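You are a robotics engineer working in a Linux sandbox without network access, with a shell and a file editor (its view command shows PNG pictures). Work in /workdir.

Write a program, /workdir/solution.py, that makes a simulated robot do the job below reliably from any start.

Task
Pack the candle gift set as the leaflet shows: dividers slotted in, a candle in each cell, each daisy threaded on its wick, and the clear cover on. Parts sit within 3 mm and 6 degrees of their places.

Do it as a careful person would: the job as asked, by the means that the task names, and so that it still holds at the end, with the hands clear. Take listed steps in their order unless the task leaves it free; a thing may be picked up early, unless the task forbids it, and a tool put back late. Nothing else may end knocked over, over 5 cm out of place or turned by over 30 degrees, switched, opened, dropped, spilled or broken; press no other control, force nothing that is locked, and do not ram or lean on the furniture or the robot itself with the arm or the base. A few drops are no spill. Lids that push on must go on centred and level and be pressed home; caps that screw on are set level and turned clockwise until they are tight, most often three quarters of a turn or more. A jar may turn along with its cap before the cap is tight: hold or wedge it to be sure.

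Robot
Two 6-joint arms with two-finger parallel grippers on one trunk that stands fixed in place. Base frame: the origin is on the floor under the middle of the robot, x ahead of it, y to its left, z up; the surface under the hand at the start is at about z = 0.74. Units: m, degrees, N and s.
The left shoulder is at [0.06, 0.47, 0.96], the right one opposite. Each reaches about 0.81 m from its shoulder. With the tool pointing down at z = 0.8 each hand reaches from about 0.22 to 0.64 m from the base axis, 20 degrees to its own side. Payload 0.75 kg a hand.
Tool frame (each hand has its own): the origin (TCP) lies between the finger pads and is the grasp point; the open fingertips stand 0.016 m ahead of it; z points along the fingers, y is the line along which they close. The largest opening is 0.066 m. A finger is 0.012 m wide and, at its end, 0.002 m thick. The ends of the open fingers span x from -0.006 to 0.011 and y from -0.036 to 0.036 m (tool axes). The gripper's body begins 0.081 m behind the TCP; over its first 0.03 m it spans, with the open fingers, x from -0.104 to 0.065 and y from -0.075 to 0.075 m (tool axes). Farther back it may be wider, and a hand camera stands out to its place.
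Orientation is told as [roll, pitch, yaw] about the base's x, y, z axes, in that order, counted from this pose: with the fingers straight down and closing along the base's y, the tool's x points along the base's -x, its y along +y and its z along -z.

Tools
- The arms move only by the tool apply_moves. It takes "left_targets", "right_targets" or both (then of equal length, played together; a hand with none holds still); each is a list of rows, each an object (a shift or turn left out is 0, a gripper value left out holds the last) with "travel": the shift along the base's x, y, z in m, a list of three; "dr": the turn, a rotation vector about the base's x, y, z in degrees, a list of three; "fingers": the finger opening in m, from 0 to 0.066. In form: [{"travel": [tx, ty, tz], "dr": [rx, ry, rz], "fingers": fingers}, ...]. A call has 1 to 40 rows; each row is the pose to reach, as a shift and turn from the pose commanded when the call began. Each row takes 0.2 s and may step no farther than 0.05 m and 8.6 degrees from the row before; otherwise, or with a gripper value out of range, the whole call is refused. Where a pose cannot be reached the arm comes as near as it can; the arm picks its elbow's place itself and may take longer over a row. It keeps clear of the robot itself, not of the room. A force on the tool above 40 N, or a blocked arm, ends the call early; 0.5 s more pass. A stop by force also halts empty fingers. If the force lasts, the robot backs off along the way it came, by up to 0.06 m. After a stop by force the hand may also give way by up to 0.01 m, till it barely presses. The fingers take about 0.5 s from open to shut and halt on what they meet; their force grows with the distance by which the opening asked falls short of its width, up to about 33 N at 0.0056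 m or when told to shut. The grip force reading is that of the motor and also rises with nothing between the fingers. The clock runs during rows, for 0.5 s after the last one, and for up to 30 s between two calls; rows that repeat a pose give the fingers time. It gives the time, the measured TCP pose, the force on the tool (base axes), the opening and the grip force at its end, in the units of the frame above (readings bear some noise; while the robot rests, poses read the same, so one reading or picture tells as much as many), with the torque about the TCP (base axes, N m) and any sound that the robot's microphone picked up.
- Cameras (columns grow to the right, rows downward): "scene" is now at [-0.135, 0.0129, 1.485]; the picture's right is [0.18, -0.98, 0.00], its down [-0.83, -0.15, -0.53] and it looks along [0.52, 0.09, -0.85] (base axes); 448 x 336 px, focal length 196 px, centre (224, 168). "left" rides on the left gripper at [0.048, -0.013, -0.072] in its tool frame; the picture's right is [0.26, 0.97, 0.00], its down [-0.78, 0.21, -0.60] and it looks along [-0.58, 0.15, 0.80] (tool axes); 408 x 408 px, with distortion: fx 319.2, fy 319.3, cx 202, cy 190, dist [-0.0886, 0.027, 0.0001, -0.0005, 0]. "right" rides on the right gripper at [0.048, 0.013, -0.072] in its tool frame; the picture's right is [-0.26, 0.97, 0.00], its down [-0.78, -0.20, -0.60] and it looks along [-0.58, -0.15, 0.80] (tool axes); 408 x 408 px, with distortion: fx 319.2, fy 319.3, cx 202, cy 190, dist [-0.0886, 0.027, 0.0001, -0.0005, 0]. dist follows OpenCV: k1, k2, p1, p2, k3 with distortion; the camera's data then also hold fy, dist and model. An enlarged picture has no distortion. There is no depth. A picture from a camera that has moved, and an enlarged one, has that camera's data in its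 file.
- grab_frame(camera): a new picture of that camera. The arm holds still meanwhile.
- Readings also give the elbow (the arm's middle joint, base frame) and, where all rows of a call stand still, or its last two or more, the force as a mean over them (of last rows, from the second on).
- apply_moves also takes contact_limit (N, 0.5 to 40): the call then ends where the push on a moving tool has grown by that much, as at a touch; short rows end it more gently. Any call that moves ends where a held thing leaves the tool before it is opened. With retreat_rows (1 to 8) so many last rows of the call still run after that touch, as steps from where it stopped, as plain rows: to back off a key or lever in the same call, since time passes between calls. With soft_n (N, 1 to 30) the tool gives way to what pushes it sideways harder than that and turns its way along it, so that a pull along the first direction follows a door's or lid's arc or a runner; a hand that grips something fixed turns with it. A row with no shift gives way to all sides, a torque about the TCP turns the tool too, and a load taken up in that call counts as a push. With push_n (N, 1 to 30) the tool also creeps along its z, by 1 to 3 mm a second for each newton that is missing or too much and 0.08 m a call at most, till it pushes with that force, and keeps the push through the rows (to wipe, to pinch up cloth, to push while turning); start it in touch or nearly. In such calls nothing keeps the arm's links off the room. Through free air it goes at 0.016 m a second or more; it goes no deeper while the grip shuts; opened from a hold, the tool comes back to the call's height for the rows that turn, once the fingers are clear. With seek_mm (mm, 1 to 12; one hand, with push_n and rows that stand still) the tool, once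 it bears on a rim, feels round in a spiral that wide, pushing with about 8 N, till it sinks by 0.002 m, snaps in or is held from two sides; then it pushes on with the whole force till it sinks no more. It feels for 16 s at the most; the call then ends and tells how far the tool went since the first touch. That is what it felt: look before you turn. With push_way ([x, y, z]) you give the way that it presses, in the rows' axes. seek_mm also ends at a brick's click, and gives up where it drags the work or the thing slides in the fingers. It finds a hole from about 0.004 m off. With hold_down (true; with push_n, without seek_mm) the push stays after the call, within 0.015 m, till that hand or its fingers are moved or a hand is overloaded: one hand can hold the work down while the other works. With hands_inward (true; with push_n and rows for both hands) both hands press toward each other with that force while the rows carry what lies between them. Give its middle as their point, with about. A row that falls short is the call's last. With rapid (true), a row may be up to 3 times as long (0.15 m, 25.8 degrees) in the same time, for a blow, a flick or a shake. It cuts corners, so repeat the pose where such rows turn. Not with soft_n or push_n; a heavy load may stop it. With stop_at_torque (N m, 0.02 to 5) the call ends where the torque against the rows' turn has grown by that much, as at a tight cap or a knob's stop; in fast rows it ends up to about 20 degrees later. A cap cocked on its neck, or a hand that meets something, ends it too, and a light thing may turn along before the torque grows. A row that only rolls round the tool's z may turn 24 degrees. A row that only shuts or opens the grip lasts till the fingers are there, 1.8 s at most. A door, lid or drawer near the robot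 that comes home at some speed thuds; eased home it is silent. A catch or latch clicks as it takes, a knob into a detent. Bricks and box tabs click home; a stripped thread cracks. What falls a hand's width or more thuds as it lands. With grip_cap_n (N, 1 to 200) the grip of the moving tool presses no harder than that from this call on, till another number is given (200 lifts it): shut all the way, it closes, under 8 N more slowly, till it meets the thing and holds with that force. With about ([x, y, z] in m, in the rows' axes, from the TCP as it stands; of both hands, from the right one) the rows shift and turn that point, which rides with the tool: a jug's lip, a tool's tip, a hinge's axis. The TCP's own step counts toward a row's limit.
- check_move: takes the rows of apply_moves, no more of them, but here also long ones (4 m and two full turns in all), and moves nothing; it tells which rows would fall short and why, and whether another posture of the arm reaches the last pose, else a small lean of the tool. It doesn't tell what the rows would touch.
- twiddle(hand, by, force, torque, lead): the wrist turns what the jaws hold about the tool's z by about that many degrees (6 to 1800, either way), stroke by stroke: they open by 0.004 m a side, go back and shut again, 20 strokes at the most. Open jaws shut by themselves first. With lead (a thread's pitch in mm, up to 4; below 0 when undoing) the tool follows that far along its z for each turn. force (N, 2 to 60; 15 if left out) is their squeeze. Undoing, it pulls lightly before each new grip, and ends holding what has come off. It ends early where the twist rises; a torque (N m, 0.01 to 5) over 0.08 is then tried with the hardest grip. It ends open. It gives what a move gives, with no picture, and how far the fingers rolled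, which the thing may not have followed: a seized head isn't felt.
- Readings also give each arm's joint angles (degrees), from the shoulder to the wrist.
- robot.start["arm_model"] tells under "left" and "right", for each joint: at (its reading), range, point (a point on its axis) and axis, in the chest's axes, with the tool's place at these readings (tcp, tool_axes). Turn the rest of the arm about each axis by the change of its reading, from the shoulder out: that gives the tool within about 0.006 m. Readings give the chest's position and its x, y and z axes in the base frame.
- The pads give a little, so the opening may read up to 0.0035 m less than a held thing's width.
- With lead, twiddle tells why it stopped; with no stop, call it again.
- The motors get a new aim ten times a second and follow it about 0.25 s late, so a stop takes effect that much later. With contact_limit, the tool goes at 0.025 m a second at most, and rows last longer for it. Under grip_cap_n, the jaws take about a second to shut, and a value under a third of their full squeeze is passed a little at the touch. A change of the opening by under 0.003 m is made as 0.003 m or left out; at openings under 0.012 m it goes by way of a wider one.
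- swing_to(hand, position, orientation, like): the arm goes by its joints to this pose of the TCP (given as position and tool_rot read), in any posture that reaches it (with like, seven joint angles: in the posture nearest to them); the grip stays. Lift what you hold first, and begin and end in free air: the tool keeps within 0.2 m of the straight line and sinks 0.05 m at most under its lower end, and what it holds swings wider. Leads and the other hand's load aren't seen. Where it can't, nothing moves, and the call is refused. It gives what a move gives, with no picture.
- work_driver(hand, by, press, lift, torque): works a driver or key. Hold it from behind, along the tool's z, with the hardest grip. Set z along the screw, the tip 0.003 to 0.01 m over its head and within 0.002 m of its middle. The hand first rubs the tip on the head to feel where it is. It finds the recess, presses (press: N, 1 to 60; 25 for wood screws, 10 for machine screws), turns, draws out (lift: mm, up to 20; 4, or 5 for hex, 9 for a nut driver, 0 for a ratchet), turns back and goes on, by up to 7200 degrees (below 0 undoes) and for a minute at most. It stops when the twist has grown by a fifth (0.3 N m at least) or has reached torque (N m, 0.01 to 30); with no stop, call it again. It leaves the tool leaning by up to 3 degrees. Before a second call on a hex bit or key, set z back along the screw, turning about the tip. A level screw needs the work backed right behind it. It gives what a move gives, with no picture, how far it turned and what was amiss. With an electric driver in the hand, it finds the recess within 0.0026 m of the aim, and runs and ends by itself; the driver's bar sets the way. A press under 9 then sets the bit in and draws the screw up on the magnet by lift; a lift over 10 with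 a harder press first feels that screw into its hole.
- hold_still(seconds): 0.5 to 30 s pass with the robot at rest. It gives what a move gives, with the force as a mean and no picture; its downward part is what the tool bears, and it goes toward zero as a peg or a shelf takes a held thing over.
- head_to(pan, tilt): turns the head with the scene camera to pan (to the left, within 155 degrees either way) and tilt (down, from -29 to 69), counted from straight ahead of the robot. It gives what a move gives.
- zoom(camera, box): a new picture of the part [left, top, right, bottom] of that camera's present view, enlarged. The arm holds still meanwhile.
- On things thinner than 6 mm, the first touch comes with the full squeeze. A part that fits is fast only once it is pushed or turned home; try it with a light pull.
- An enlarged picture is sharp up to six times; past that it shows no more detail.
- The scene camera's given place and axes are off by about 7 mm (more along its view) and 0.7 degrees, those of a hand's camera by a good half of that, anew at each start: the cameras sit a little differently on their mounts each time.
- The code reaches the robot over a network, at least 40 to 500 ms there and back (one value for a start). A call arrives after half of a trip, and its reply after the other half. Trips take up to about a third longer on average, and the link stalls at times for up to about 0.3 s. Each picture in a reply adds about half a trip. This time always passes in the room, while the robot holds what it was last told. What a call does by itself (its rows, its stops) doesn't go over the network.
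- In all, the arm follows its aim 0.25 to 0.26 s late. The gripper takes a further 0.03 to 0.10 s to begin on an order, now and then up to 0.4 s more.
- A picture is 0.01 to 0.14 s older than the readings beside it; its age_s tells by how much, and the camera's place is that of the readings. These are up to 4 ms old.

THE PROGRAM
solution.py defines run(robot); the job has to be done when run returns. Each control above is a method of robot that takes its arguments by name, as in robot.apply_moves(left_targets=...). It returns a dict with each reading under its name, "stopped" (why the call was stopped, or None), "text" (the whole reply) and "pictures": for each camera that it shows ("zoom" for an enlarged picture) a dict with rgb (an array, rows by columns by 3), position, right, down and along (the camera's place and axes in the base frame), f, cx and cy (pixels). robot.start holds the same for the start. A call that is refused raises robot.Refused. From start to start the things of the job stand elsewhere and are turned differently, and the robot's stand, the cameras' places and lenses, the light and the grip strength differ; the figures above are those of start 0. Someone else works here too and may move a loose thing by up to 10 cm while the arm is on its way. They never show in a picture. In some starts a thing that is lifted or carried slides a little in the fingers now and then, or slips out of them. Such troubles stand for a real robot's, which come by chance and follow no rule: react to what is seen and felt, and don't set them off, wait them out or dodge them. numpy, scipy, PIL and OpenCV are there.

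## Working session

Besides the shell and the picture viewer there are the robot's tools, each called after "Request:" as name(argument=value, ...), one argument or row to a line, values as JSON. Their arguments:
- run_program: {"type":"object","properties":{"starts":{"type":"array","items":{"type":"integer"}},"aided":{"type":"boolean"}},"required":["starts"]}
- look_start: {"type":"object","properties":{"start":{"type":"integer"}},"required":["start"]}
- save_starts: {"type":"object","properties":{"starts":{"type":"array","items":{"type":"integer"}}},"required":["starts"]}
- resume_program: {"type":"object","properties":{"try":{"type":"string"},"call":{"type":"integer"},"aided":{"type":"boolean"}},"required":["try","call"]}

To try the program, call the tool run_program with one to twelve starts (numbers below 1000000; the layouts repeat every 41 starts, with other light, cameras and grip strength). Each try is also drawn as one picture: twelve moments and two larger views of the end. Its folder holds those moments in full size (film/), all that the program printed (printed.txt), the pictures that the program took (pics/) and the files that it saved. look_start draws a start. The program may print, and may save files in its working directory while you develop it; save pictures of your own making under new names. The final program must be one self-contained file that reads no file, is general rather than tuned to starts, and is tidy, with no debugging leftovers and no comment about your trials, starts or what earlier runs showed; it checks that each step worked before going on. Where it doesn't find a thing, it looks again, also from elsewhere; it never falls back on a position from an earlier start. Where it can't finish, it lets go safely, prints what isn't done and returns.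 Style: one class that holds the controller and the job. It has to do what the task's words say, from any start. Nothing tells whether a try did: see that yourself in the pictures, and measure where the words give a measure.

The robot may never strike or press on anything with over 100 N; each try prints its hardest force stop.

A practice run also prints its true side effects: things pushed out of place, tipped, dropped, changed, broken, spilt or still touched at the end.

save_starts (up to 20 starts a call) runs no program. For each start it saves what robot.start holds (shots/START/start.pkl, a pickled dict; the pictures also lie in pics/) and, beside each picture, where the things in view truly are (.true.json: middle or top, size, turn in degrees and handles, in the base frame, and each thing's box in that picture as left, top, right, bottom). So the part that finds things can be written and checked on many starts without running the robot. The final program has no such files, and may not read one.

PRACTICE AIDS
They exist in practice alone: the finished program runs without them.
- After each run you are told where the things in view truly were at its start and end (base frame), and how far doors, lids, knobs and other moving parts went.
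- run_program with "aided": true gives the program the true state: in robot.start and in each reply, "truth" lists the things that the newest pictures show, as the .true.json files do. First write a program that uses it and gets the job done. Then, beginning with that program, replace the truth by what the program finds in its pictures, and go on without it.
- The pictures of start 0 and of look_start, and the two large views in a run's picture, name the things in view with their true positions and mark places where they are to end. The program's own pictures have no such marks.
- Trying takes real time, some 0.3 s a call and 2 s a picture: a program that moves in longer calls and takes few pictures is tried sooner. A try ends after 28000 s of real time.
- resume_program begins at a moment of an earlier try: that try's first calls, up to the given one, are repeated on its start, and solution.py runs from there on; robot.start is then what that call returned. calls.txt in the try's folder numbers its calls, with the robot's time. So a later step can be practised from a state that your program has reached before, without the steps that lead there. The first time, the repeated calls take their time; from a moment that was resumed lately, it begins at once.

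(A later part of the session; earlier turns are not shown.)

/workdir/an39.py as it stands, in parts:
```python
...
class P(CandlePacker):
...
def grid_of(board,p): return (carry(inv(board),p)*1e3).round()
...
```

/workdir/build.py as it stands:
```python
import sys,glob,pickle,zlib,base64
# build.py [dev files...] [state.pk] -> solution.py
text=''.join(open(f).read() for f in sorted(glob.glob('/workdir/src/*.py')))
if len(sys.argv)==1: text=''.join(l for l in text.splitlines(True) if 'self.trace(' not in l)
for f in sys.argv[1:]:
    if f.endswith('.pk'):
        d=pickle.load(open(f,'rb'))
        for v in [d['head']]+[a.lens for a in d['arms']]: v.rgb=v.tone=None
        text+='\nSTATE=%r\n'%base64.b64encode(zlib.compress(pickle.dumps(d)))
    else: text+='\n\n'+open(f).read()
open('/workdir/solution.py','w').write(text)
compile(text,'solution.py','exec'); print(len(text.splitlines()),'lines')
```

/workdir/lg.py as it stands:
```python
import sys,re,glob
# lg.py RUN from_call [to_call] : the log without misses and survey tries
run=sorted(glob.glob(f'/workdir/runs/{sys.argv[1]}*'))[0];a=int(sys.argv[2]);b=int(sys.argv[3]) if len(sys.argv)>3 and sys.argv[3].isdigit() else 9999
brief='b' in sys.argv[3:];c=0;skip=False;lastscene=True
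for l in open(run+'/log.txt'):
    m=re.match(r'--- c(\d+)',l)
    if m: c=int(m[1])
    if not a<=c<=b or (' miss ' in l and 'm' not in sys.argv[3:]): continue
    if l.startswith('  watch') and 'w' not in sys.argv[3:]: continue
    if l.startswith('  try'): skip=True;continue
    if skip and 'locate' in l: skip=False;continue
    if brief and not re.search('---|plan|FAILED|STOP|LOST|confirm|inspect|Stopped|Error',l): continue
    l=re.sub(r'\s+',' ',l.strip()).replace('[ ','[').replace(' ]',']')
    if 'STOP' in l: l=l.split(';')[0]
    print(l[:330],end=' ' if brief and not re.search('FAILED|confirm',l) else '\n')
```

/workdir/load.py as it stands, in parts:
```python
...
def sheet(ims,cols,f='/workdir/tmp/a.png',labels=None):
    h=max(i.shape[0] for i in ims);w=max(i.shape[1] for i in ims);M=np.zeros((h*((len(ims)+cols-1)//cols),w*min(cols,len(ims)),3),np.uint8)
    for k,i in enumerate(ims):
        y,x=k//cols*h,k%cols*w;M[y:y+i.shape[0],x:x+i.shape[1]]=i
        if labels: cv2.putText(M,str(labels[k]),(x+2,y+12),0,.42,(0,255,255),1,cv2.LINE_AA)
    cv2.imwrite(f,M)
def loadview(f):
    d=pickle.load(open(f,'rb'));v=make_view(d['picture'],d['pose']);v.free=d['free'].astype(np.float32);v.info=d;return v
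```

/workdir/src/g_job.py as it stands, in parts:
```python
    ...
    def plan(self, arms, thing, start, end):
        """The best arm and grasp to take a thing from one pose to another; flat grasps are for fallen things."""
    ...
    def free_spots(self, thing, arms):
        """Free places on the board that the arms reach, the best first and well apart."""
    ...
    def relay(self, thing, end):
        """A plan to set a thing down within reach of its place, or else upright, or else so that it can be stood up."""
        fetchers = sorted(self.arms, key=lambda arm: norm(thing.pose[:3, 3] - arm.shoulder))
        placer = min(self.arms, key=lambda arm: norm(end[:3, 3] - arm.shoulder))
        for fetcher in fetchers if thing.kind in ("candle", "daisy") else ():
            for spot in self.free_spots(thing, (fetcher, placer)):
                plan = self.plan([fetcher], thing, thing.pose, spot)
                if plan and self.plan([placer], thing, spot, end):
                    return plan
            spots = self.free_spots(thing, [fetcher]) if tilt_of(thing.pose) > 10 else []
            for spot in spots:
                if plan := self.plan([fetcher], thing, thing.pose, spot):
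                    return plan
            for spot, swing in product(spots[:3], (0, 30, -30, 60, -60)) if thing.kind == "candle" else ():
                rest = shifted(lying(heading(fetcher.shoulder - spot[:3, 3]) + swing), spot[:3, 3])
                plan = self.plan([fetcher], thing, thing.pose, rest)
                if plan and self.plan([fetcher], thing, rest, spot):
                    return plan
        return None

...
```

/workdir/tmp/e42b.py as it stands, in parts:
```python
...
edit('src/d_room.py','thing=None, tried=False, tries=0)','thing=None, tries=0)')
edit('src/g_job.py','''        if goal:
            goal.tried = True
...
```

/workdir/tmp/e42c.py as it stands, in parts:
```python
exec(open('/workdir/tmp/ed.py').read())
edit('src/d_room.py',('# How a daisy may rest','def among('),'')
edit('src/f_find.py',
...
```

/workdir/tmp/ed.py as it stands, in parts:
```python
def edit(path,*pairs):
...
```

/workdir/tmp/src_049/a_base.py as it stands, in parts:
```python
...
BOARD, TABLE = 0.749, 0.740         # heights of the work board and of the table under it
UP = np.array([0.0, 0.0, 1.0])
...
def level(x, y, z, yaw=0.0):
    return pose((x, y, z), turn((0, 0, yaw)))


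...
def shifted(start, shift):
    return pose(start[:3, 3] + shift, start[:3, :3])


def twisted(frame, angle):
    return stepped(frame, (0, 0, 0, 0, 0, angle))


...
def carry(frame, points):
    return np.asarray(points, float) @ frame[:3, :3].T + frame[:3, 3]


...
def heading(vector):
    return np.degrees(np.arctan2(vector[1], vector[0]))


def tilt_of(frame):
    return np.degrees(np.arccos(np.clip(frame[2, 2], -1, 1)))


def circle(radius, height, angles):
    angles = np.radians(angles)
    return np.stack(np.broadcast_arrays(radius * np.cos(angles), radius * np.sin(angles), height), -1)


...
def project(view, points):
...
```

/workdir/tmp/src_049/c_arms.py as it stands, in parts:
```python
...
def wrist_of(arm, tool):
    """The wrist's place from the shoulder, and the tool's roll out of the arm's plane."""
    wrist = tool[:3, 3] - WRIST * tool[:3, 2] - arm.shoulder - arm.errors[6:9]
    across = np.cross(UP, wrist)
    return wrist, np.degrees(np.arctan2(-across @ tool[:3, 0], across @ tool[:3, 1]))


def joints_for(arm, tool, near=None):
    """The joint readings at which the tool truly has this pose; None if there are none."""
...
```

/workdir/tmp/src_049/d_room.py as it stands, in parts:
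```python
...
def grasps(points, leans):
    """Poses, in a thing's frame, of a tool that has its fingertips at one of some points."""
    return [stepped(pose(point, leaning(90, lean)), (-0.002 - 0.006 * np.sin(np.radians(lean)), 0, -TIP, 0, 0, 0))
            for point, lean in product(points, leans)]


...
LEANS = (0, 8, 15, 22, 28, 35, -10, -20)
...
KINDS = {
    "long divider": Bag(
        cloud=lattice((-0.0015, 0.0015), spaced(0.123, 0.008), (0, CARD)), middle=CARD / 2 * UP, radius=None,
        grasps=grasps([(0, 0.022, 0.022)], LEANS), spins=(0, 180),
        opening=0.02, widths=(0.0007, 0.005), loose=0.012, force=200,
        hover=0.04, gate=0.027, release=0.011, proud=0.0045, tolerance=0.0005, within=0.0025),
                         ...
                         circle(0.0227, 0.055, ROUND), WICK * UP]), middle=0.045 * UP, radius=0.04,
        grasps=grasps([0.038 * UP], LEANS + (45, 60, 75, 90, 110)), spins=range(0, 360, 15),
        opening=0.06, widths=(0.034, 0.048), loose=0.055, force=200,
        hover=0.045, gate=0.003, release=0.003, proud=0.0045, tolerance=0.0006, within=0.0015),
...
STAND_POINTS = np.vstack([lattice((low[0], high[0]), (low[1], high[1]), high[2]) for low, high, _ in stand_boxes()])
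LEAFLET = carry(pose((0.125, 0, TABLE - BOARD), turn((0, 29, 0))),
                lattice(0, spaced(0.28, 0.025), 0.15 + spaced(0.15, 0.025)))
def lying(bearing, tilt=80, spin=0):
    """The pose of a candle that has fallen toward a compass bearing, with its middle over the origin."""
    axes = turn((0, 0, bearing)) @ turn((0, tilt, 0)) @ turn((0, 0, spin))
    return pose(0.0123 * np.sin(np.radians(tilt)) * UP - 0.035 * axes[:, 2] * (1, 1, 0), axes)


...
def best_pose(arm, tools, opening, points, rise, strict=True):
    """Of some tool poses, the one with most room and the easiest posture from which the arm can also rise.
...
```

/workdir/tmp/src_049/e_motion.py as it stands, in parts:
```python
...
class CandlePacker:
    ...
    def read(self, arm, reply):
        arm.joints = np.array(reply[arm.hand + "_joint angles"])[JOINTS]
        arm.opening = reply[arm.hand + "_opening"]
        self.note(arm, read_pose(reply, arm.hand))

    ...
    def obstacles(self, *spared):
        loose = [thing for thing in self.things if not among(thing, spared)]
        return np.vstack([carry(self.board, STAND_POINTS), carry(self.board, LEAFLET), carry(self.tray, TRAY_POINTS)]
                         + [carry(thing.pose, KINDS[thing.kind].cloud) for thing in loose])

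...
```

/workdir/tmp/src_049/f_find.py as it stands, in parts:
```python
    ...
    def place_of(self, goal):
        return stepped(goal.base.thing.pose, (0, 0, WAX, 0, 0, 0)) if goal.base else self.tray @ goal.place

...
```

```bash
cd /workdir && cat > an40.py <<'E'
exec(open('an39.py').read().split("if __name__")[0])
s=P('runs/050_start21/state0371.pk')
t=[t for t in s.things if tilt_of(t.pose)>30][0]
goal=[g for g in s.goals if not g.thing][0];end=s.place_of(goal)
kind=KINDS['candle'];arm=s.right;print(arm.limits.tolist())
kind.grasps=kind.grasps+grasps([0.03*UP],(120,130))
names=list(LEANS)+[45,60,75,90,110,120,130]
def gname(g): return round(180-tilt_of(g))
spots=s.free_spots(t,[arm]);print([(grid_of(s.board,p[:3,3])[:2].tolist(),round(norm((p[:3,3]-arm.shoulder)[:2]),2)) for p in spots])
for spot in spots[:3]:
    out=[]
    for swing in range(-180,180,30):
        rest=shifted(lying(heading(arm.shoulder-spot[:3,3])+swing),spot[:3,3])
        a=s.plan([arm],t,t.pose,rest);b=s.plan([arm],t,rest,spot)
        out.append(f"{swing}:{a and gname(a.grasp)}/{b and gname(b.grasp)}")
    print(*out)
pts=s.obstacles(t)
for n,g in zip(names,kind.grasps):
    p=best_pose(arm,[twisted(t.pose,sp)@g for sp in kind.spins],kind.opening,pts,.045)
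    if p: print(n,p.room,p.merit,norm(wrist_of(arm,p.tool)[0]),180-tilt_of(p.tool),joints_for(arm,p.tool))
E
time python3 an40.py
```

```text
[[-175.0, 175.0], [-104.0, 70.0], [2.0, 178.0], [-175.0, 175.0], [-105.0, 126.0], [-175.0, 175.0]]
[([-90.0, -375.0], np.float64(0.45)), ([-165.0, -300.0], np.float64(0.45)), ([-120.0, -330.0], np.float64(0.46)), ([-195.0, -270.0], np.float64(0.46)), ([-90.0, -345.0], np.float64(0.47)), ([-135.0, -300.0], np.float64(0.47)), ([-165.0, -270.0], np.float64(0.48)), ([-90.0, -315.0], np.float64(0.49))]
-180:None/60 -150:130/45 -120:130/45 -90:130/45 -60:130/45 -30:None/45 0:None/60 30:None/45 60:130/45 90:130/45 120:130/45 150:130/45
-180:None/60 -150:130/45 -120:130/45 -90:130/45 -60:130/45 -30:None/45 0:None/60 30:None/45 60:130/45 90:130/45 120:130/45 150:130/45
-180:None/60 -150:130/45 -120:130/45 -90:130/45 -60:130/45 -30:None/45 0:None/60 30:None/45 60:130/45 90:130/45 120:130/45 150:130/45
130 0.002598274402819534 0.0013395464776167494 0.5656417667015865 48.964583405773055 [ 38.98  63.62  52.86 -45.69  25.5   49.9 ]
real	0m9.117s
user	0m9.234s
sys	0m0.068s
```

```bash
cd /workdir && cat > an41.py <<'E'
exec(open('an39.py').read().split("if __name__")[0])
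s=P('runs/050_start21/state0371.pk')
t=[t for t in s.things if tilt_of(t.pose)>30][0]
kind=KINDS['candle'];s.things=[t]
for a in s.arms: a.errors=a.errors*0
G={n:grasps([.038*UP],[n])[0] for n in (75,90,110)}
G.update({f'{n}l':grasps([.028*UP],[n])[0] for n in (110,118,125,132,140)})
rng=np.random.default_rng(1);n=0
while n<40:
    b=[(0.463, 0.23), (0.513, 0.08), (0.513, 0.13), (0.513, 0.18), (0.513, 0.28),(.513,.23),(.563,.13)][rng.integers(7)]
    s.board=s.tray=level(*b,BOARD);y=rng.uniform(-.4,-.17);foot=np.array([b[0]+.1,b[1]+y,0])
    d=norm((foot-s.right.shoulder)[:2])
    if not .64<d<.705: continue
    n+=1;h=rng.uniform(-35,35);mid=foot+circle(.04,TABLE,h)
    t.pose=shifted(lying(h),mid);pts=s.obstacles(t);ok=[]
    for k,g in G.items():
        p=best_pose(s.right,[twisted(t.pose,sp)@g for sp in kind.spins],kind.opening,pts,.045)
        p2=best_pose(s.right,[twisted(t.pose,sp)@g for sp in kind.spins],kind.opening,carry(s.board,STAND_POINTS),.045)
        if p2: ok.append(f"{k}{'' if p else '(leaf)'}")
    print(b,'y%.0f h%.0f d%.3f'%(y*1e3,h,norm((mid-s.right.shoulder)[:2])),*ok)
E
time python3 an41.py
```

```text
(0.513, 0.23) y-328 h-5 d0.698 110 110l 118l 125l
(0.563, 0.13) y-276 h-12 d0.715 110 110l 125l
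(0.463, 0.23) y-296 h-26 d0.664 75 90 110 110l 118l 125l
(0.563, 0.13) y-340 h18 d0.697 118l 125l
(0.463, 0.23) y-276 h-16 d0.681 90 110 110l 118l 125l
(0.513, 0.23) y-363 h33 d0.688 110l 118l 125l
(0.513, 0.18) y-257 h19 d0.717 118l 125l(leaf) 132l(leaf)
(0.513, 0.13) y-189 h-32 d0.704 90 110 110l 118l
(0.513, 0.18) y-252 h25 d0.720 125l
(0.513, 0.18) y-227 h-25 d0.716 110l 118l
(0.513, 0.18) y-243 h20 d0.725 125l(leaf) 132l
(0.513, 0.23) y-356 h21 d0.691 110l 118l 125l
(0.513, 0.08) y-203 h25 d0.692 110l 118l 125l
(0.513, 0.23) y-291 h-16 d0.713 110(leaf) 110l 118l 125l
(0.563, 0.13) y-350 h10 d0.692 110l 118l 125l
(0.513, 0.08) y-215 h32 d0.687 110l 118l 125l
(0.563, 0.13) y-289 h28 d0.718 125l
(0.513, 0.28) y-394 h12 d0.695 110 110l 118l 125l 132l
(0.513, 0.08) y-223 h-20 d0.668 90(leaf) 110 110l 118l 125l
(0.513, 0.08) y-209 h-31 d0.669 75(leaf) 90 110 110l 118l 125l
(0.513, 0.23) y-362 h-9 d0.679 110 110l 118l 125l 132l
(0.513, 0.23) y-327 h13 d0.704 110l 118l 125l 132l
(0.513, 0.23) y-309 h-35 d0.692 90 110 110l 118l 125l
(0.513, 0.13) y-254 h-8 d0.683 110 110l 118l 125l 132l
(0.463, 0.23) y-250 h-5 d0.703 110(leaf) 110l 118l 125l
(0.513, 0.13) y-214 h-11 d0.703 110 110l 118l 125l
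(0.563, 0.13) y-239 h-26 d0.725
(0.513, 0.23) y-313 h-6 d0.706 110 110l 118l 125l
(0.513, 0.18) y-295 h6 d0.693 110 110l 118l 125l 132l
(0.513, 0.28) y-316 h-4 d0.733 118l
(0.513, 0.23) y-315 h-27 d0.693 90 110 110l 118l 125l
(0.513, 0.23) y-267 h33 d0.742
(0.513, 0.13) y-222 h20 d0.709 118l 125l
(0.563, 0.13) y-285 h-30 d0.703 110 110l 118l 125l
(0.513, 0.23) y-366 h33 d0.686 110l 118l 125l
(0.513, 0.18) y-308 h-14 d0.679 90 110 110l 118l 125l 132l
(0.513, 0.28) y-371 h16 d0.708 118l 125l 132l
(0.513, 0.23) y-357 h-8 d0.682 110 110l 118l 125l 132l
(0.563, 0.13) y-256 h14 d0.733 125l
(0.563, 0.13) y-280 h-13 d0.713 110 110l 125l
real	0m2.049s
user	0m2.209s
sys	0m0.024s
```

```bash
cd /workdir && cat > an42.py <<'E'
exec(open('load.py').read())
ims=[];lab=[]
for r in sorted(glob.glob('runs/044*'))+['runs/050_start21']:
    v=loadview(glob.glob(r+'/v001_*')[0]);d=pickle.load(open(sorted(glob.glob(r+'/state*'))[0],'rb'))
    v.pose=d['head_error']@v.pose
    im=v.rgb.copy()
    for p in project(v,carry(d['board'],LEAFLET)): cv2.circle(im,(int(p[0]),int(p[1])),1,(0,160,255),-1)
    ims.append(np.ascontiguousarray(im[:190,:,::-1]));lab.append(r[5:])
sheet(ims[:12],3,labels=lab)
E
python3 an42.py
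```

```text
(no output)
```

View /workdir/tmp/a.png

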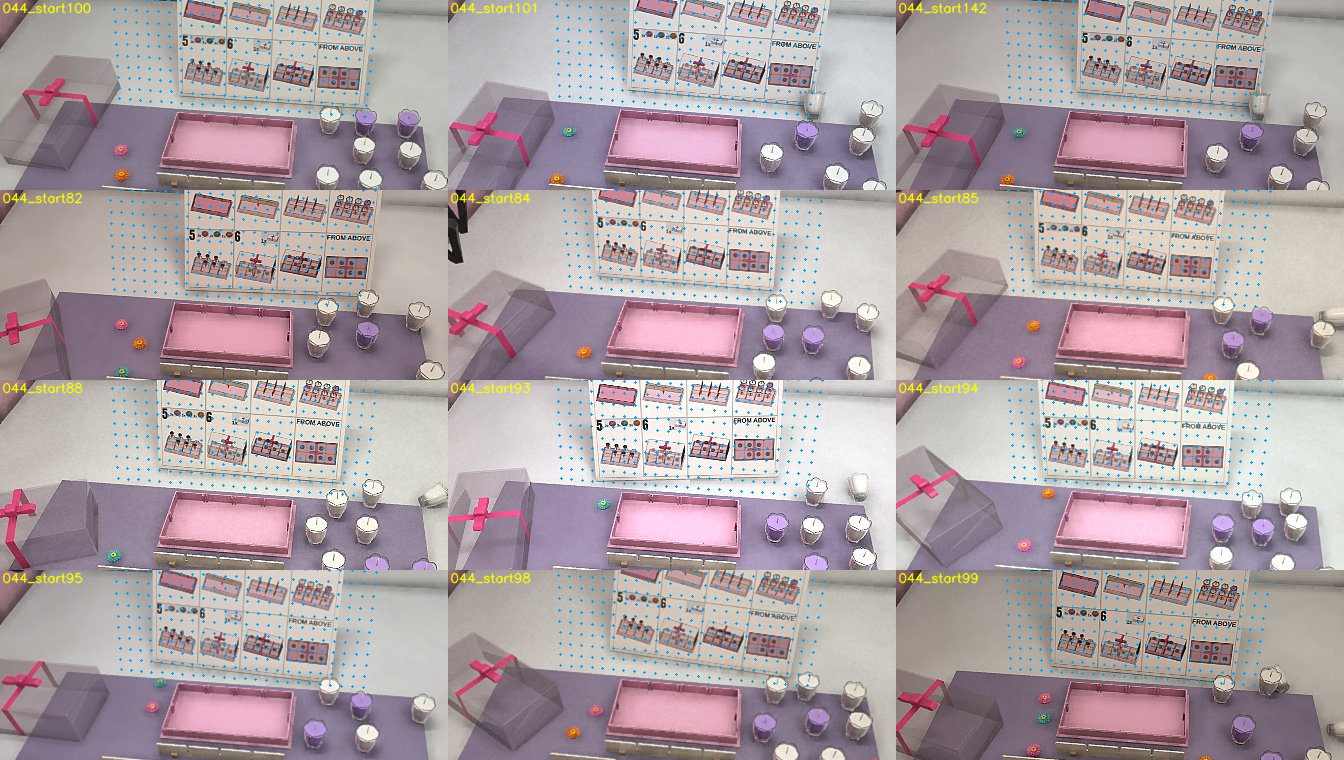

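```bash
cd /workdir && python3 - <<'E'
exec(open('tmp/ed.py').read())
edit('src/d_room.py','''        grasps=grasps([0.038 * UP], LEANS + (45, 60, 75, 90, 110)), spins=range(0, 360, 15),
        opening=0.06,''','''        grasps=grasps([0.038 * UP], LEANS + (45, 60, 75, 90, 110)) + grasps([0.028 * UP], (112, 119, 125, 132)),
        spins=range(0, 360, 15), opening=0.06,''')
edit('src/g_job.py','''product(spots[:3], (0, 30, -30, 60, -60)) if''','''product(spots[:3], (0, 30, -30, 60, -60, 90, -90)) if''')
E
grep -n -A3 "grasps(\[0.038" src/d_room.py; cat dev/go_on.py; cat dev/reset.py; python3 build.py dev/base.py dev/go_on.py runs/050_start21/state0357.pk
```

```text
40:        grasps=grasps([0.038 * UP], LEANS + (45, 60, 75, 90, 110)) + grasps([0.028 * UP], (112, 119, 125, 132)),
41-        spins=range(0, 360, 15), opening=0.06, widths=(0.034, 0.048), loose=0.055, force=200,
42-        hover=0.045, gate=0.003, release=0.003, proud=0.0045, tolerance=0.0006, within=0.0015),
43-    "daisy": Bag(
def run(robot):
    s=Dev(robot);s.n=s.m=500
    s.moves=getattr(s,"moves",0);s.corrections=getattr(s,"corrections",{})
    for a in s.arms: a.failures=getattr(a,'failures',[]);s.swing(a,a.command)
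    if globals().get('RESET'):
        for g in s.goals: g.tries=0
    try:
        first=list(KINDS).index([g for g in s.goals if not g.thing][0].kind)
        for stage in range(first+1,len(KINDS)+1): s.pack(list(KINDS)[:stage])
    except Exception:
        import traceback;say(traceback.format_exc());print(traceback.format_exc()[-600:])
    for arm in s.arms: s.park(arm)
    say('END t%.0f'%s.robot.t);print('t%.0f'%s.robot.t,'tries',[g.tries for g in s.goals]);final_truth(s)
RESET=1
1811 lines
```

Request:
resume_program(
  try="050_start21",
  call=357,
  aided=true,
)

```text
start 21: the program ran to its end; ended at 928 s after 229 calls; force stops 0; side effects: none; picture: runs/051_start21/film.png
truly, at the start (base frame, m): long divider middle [0.406, 0.18, 0.766], turned -90.0 degrees; short divider middle [0.365, 0.335, 0.766], turned -90.0 degrees; short divider middle [0.365, 0.18, 0.766], turned -90.0 degrees; short divider middle [0.365, 0.025, 0.766], turned -90.0 degrees; ivory tulip candle middle [0.65, -0.069, 0.759], turned -68.0 degrees; orange wax daisy middle [0.555, 0.382, 0.753], turned 123.0 degrees; ivory tulip candle middle [0.498, 0.013, 0.783], turned 0.0 degrees; teal wax daisy middle [0.299, 0.384, 0.753], turned -51.0 degrees; ivory tulip candle middle [0.584, -0.033, 0.783], turned -162.0 degrees; pink wax daisy middle [0.317, 0.243, 0.753], turned 149.0 degrees; lilac tulip candle middle [0.344, -0.088, 0.783], turned 91.0 degrees; lilac tulip candle middle [0.507, -0.11, 0.783], turned 44.0 degrees; ivory tulip candle middle [0.41, -0.26, 0.759], turned 162.0 degrees; pink wax daisy middle [0.436, 0.416, 0.753], turned 23.0 degrees; ivory tulip candle middle [0.41, -0.002, 0.783], turned 113.0 degrees; teal wax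 daisy middle [0.322, -0.029, 0.753], turned -151.0 degrees
truly, at the end (base frame, m): long divider middle [0.514, 0.18, 0.771], turned -90.0 degrees; short divider middle [0.514, 0.18, 0.771], turned 0.0 degrees; short divider middle [0.513, 0.118, 0.771], turned 0.0 degrees; short divider middle [0.514, 0.242, 0.771], turned 0.0 degrees; ivory tulip candle middle [0.544, 0.274, 0.788], turned 42.0 degrees; ivory tulip candle middle [0.484, 0.087, 0.788], turned -2.0 degrees; teal wax daisy middle [0.545, 0.213, 0.807], turned -51.0 degrees; ivory tulip candle middle [0.545, 0.149, 0.788], turned -180.0 degrees; pink wax daisy middle [0.544, 0.149, 0.807], turned 164.0 degrees; lilac tulip candle middle [0.543, 0.087, 0.788], turned 105.0 degrees; lilac tulip candle middle [0.482, 0.273, 0.788], turned 60.0 degrees; ivory tulip candle middle [0.484, 0.212, 0.788], turned -26.0 degrees; pink wax daisy middle [0.484, 0.212, 0.807], turned -5.0 degrees; ivory tulip candle middle [0.483, 0.148, 0.788], turned 120.0 degrees; teal wax daisy middle [0.483, 0.148, 0.807], turned -122.0 degrees; ivory tulip candle middle [0.545, 0.212, 0.788], turned -2.0 degrees
t927 tries [0, 0, 0, 0, 1, 0, 0, 0, 0, 0, 1, 0, 0, 0, 0, 0, 0, 0, 0]
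```

```bash
cd /workdir && python3 lg.py 051_start21 357 450 | cut -c1-200; python3 score.py 051
```

```text
--- c373 t587
plan candle ivory right relay [105. -264. 7.] 82
v512 locate 0.58 69 [3.18 0.02 -3.23] [1.78 -2.35 0.89]
c376 t603 right at grasp [-0.33 -1.05 -1.65] [0.15 0.34 -0.25] lean 50 open 59.6 0.0 [-6.9, -4.9, 3.3]
c377 t605 right gripped [-0.32 -0.44 -1.33] [-0.21 0.1 0.12] lean 50 open 36.2 33.1 [-6.4, -4.2, 2.5]
c378 t607 right lifted [-1.47 -0.71 -7.7] [-0.38 0.54 0.17] lean 50 open 36.2 32.8 [8.8, 4.5, -6.7]
c379 t614 right hover [0.5 -0.77 1.45] [0.01 0.16 0.18] lean 47 open 36.2 32.6 [2.6, 1.2, 1.8]
v513 held 0.50 45 [-0.32 0.81 1.05] [0.29 1.1 -0.2]
c381 t617 right gate [0.82 -0.13 0.43] [-0.25 0.24 0.31] lean 47 open 36.2 32.8 [-6.1, -6.2, 1.4]
v514 held 0.56 50 [0.03 0.1 -0.06] [0. 0.3 -0.27]
lined [0.3 0.2 -0.9 -0.5 -0.2 -0.4]
c383 t618 right sunk [0.46 0.14 0.97] [0. 0. -0.] lean 47 open 36.2 33.2 [-4.8, -5.4, 1.7]
seated [-0.2 1.1 -0.1 -0.3 -0.2 0.]
c384 t620 right opened [0. 0. 0.] [-0. 0. 0.] lean 47 open 55.2 0.1 [0.4, 0.2, 0.9]
--- c386 t623
plan candle ivory right relay [-77. -343. 13.] 80
v515 locate 0.70 174 [0.08 2.65 0.29] [-1.55 -5.3 -0.12]
c389 t632 right at grasp [-0.45 -0.21 -0.25] [0.02 0.24 -0.13] lean 35 open 60.0 0.1 [-3.1, -1.6, 2.5]
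c390 t633 right gripped [0.66 0.69 -0.08] [0.34 -0.19 -0.09] lean 35 open 41.2 33.2 [-1.7, -2.2, 1.8]
c391 t634 right lifted [0.38 0.43 -2.86] [0.16 0.07 -0.11] lean 35 open 41.2 32.8 [0.2, 0.0, -5.1]
c392 t641 right hover [0.47 0.03 -2.16] [-0.16 -0.05 -0.1] lean 45 open 41.2 32.9 [-1.9, -3.4, 1.1]
v516 held 0.66 67 [-0.08 0.09 -1.24] [-0.36 0.27 6.07]
c394 t644 right gate [-0.63 -0.01 -2.19] [-0.37 0.53 0.17] lean 45 open 41.2 32.9 [-3.2, -4.4, 2.5]
v517 held 0.66 61 [-0.01 0.62 -0.17] [0.1 0.14 -0.38]
lined [0.6 0.5 -2.6 0.5 -0.5 -0.2]
c395 t644 right sunk [-0.74 -0.18 0.35] [0. 0. -0.] lean 45 open 41.2 None None
seated [0.6 0.5 0.4 0.5 -0.5 0.]
c396 t646 right opened [0. 0. 0.] [-0. -0. 0.] lean 45 open 55.2 0.1 [-2.0, -2.7, 1.8]
--- c398 t649
plan candle ivory left direct [-196. -150. 0.] 1
v518 locate 0.84 169 [-1.23 -0.86 -0.11] [0.09 -0.12 -0.37]
c403 t660 left at grasp [-1.34 0.61 0.14] [0.1 0.31 -0.38] lean 1 open 60.0 0.0 [0.8, 0.9, 1.5]
c404 t661 left gripped [-1.06 0.19 -0.14] [0.09 0.03 -0.09] lean 1 open 41.0 33.1 [1.9, -1.6, 6.7]
c405 t663 left lifted [-0.63 -1.07 -2.53] [0.32 0.22 -0.13] lean 1 open 40.8 32.7 [0.7, -2.1, -4.8]
c406 t667 left hover [-1.16 0.34 -2.21] [0.23 0.43 -0.14] lean 0 open 40.8 32.5 [-1.1, 1.0, 2.0]
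v519 tray 0.82 109 [-0.04 0.03 -0.61] [-0.02 0.05 0.08]
v519 held 0.74 109 [-0.17 0.09 -0.65] [0.15 -0.02 -0.46]
c411 t677 left gate [0.16 0.71 -2.33] [0.03 0.33 -0.2] lean 0 open 39.6 29.0 [-0.4, 0.1, 1.0]
v520 held 0.86 119 [0.76 0.42 3.27] [0.25 -0.37 -2.03]
lined [-1. -0.7 0.9 -0.2 0.2 -2.2]
c412 t677 left sunk [0.2 1.22 3.93] [0. -0. 0.] lean 1 open 39.6 None None
seated [-1. -0.8 3.9 -0.2 0.2 -0.]
c413 t679 left opened [0. 0. 0.] [-0. 0. 0.] lean 1 open 54.8 0.0 [0.6, -1.1, 1.3]
v521 tray 0.82 121 [0.19 -0.03 -0.73] [-0.02 -0. 0.02]
v521 locate 0.94 88 [-0.47 1.12 1.31] [-0.05 -0.05 0.31]
confirm 1.2 [-0.4 -1.1 1.3 0.1 0. -0.]
v522 tray 0.87 684 [-0.12 0.01 -0.33] [-0.02 -0.04 -0.08]
surveyed t687 da.te(-214, 204) da.pi(-196, 63) da.te(-190, -209) da.pi(-77, 237) da.or(-20, -395)T6 co.ri(38, 372) da.or(42, 202) lack 0 0 0
survey cpu 4
--- c430 t687
plan daisy orange right relay [-20. -395. -2.] 7
v534 locate 1.00 82 [-0.56 0.63 2.34] [-1.77 -7.72 -0.7]
c433 t700 right at grasp [-0.15 0.21 -0.16] [-0.07 0.29 -0.02] lean 3 open 38.0 0.0 [1.6, 0.8, 2.2]
c434 t702 right gripped [-0.25 0.02 -0.96] [-0.07 0.3 -0.01] lean 3 open 25.8 12.0 [-0.1, -0.1, 5.6]
c435 t703 right lifted [0.35 0.35 -1.95] [-0.1 0.27 -0.08] lean 3 open 25.8 12.5 [-0.3, -0.3, -4.4]
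c436 t706 right hover [-0.32 1.02 -1.09] [0.05 0.01 -0.03] lean 0 open 25.8 12.2 [-5.3, -9.3, 0.6]
v535 held 0.68 67 [0.38 0.19 -1.42] [-1.43 0.86 0.]
c438 t708 right gate [0.47 0.36 0.41] [-0.28 0.19 0.03] lean 1 open 25.8 12.8 [0.4, 1.0, 0.6]
v536 held 0.78 77 [0.66 0.56 -1.41] [-1.09 0.65 -0.]
lined [1.1 -0.3 -1.5 -0.8 1.4 0.]
c440 t710 right sunk [0.96 0.21 0.6] [-0. -0. 0.] lean 1 open 25.8 11.9 [1.2, 2.1, 1.7]
seated [0.9 -0.3 0.6 -0.8 1.4 0.]
c441 t712 right opened [0. 0. 0.] [0. 0. -0.] lean 1 open 29.8 0.0 [0.6, 1.5, 1.9]
--- c443 t715
plan daisy orange left direct [-194. -150. 1.] 2
v537 locate 0.85 100 [-1.56 -0.19 0.04] [0. -0.03 0.04]
c448 t726 left at grasp [-0.04 0.44 -0.1] [0.07 0.06 -0.19] lean 23 open 37.6 0.2 [-2.9, 4.7, 2.9]
c449 t728 left gripped [0.75 -0.66 -0.29] [-0.02 0.01 -0.19] lean 23 open 25.8 12.8 [-2.2, 5.0, 3.4]
c450 t730 left lifted [0.04 -1.19 -1.76] [-0.08 0.15 -0.32] lean 23 open 25.8 12.7 [0.3, -0.5, -4.7]
c451 t732 left hover [0.44 -1.65 -1.38] [-0.07 -0.21 0.11] lean 22 open 25.8 12.8 [-4.9, 4.8, -0.8]
v538 held 0.82 79 [0.86 -1. -0.33] [-0.06 -0.08 0.]
v538 tray 0.88 92 [0.3 0.25 -0.43] [0.13 -0.03 0.12]
v538 locate 0.96 85 [0.81 0.65 1.19] [-0.05 -0.06 -0.16]
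c455 t739 left gate [0.42 -0.31 -0.65] [0.14 0.16 0.1] lean 22 open 25.6 12.3 [0.1, -1.0, 2.0]
v539 held 0.79 76 [0.12 0.01 -0.03] [-0.24 -0.29 0.]
lined [0.6 -0.4 -0.6 -0.2 -0. 0.1]
c457 t741 left sunk [0.39 -0.34 9.79] [0. -0. 0.] lean 22 open 25.6 12.8 [2.1, -0.9, 2.6]
seated [0.1 -0.5 9.8 -0.2 -0. 0.]
c458 t742 left opened [0. 0. 0.] [-0. 0. 0.] lean 22 open 29.6 0.1 [1.3, -0.8, 2.0]
v540 tray 0.87 98 [-0.18 -0.1 -0.34] [0.17 -0.03 0.01]
v540 locate 0.88 46 [0.6 0.9 1.39] [0.04 0.02 0.31]
v540 locate 0.74 84 [0.62 0.13 -0.25] [0. 0.01 0.]
confirm 0.6 [1.6 -0.1 1.1 0. -0. 0.]
051_start21 ['END t927'] STOP 0 LOST 0 FAILED []
     candle 2.0 2.0 0.6 1.0 1.5 1.2 1.3 1.3 | daisy 2.0 2.3 0.6 1.2 1.3 | div z[0, 0, 0, 0]
```

```bash
cd /workdir && python3 build.py && cp solution.py tmp/plain_052.py && awk 'length>120' solution.py | wc -l
```

```text
1690 lines
0
```

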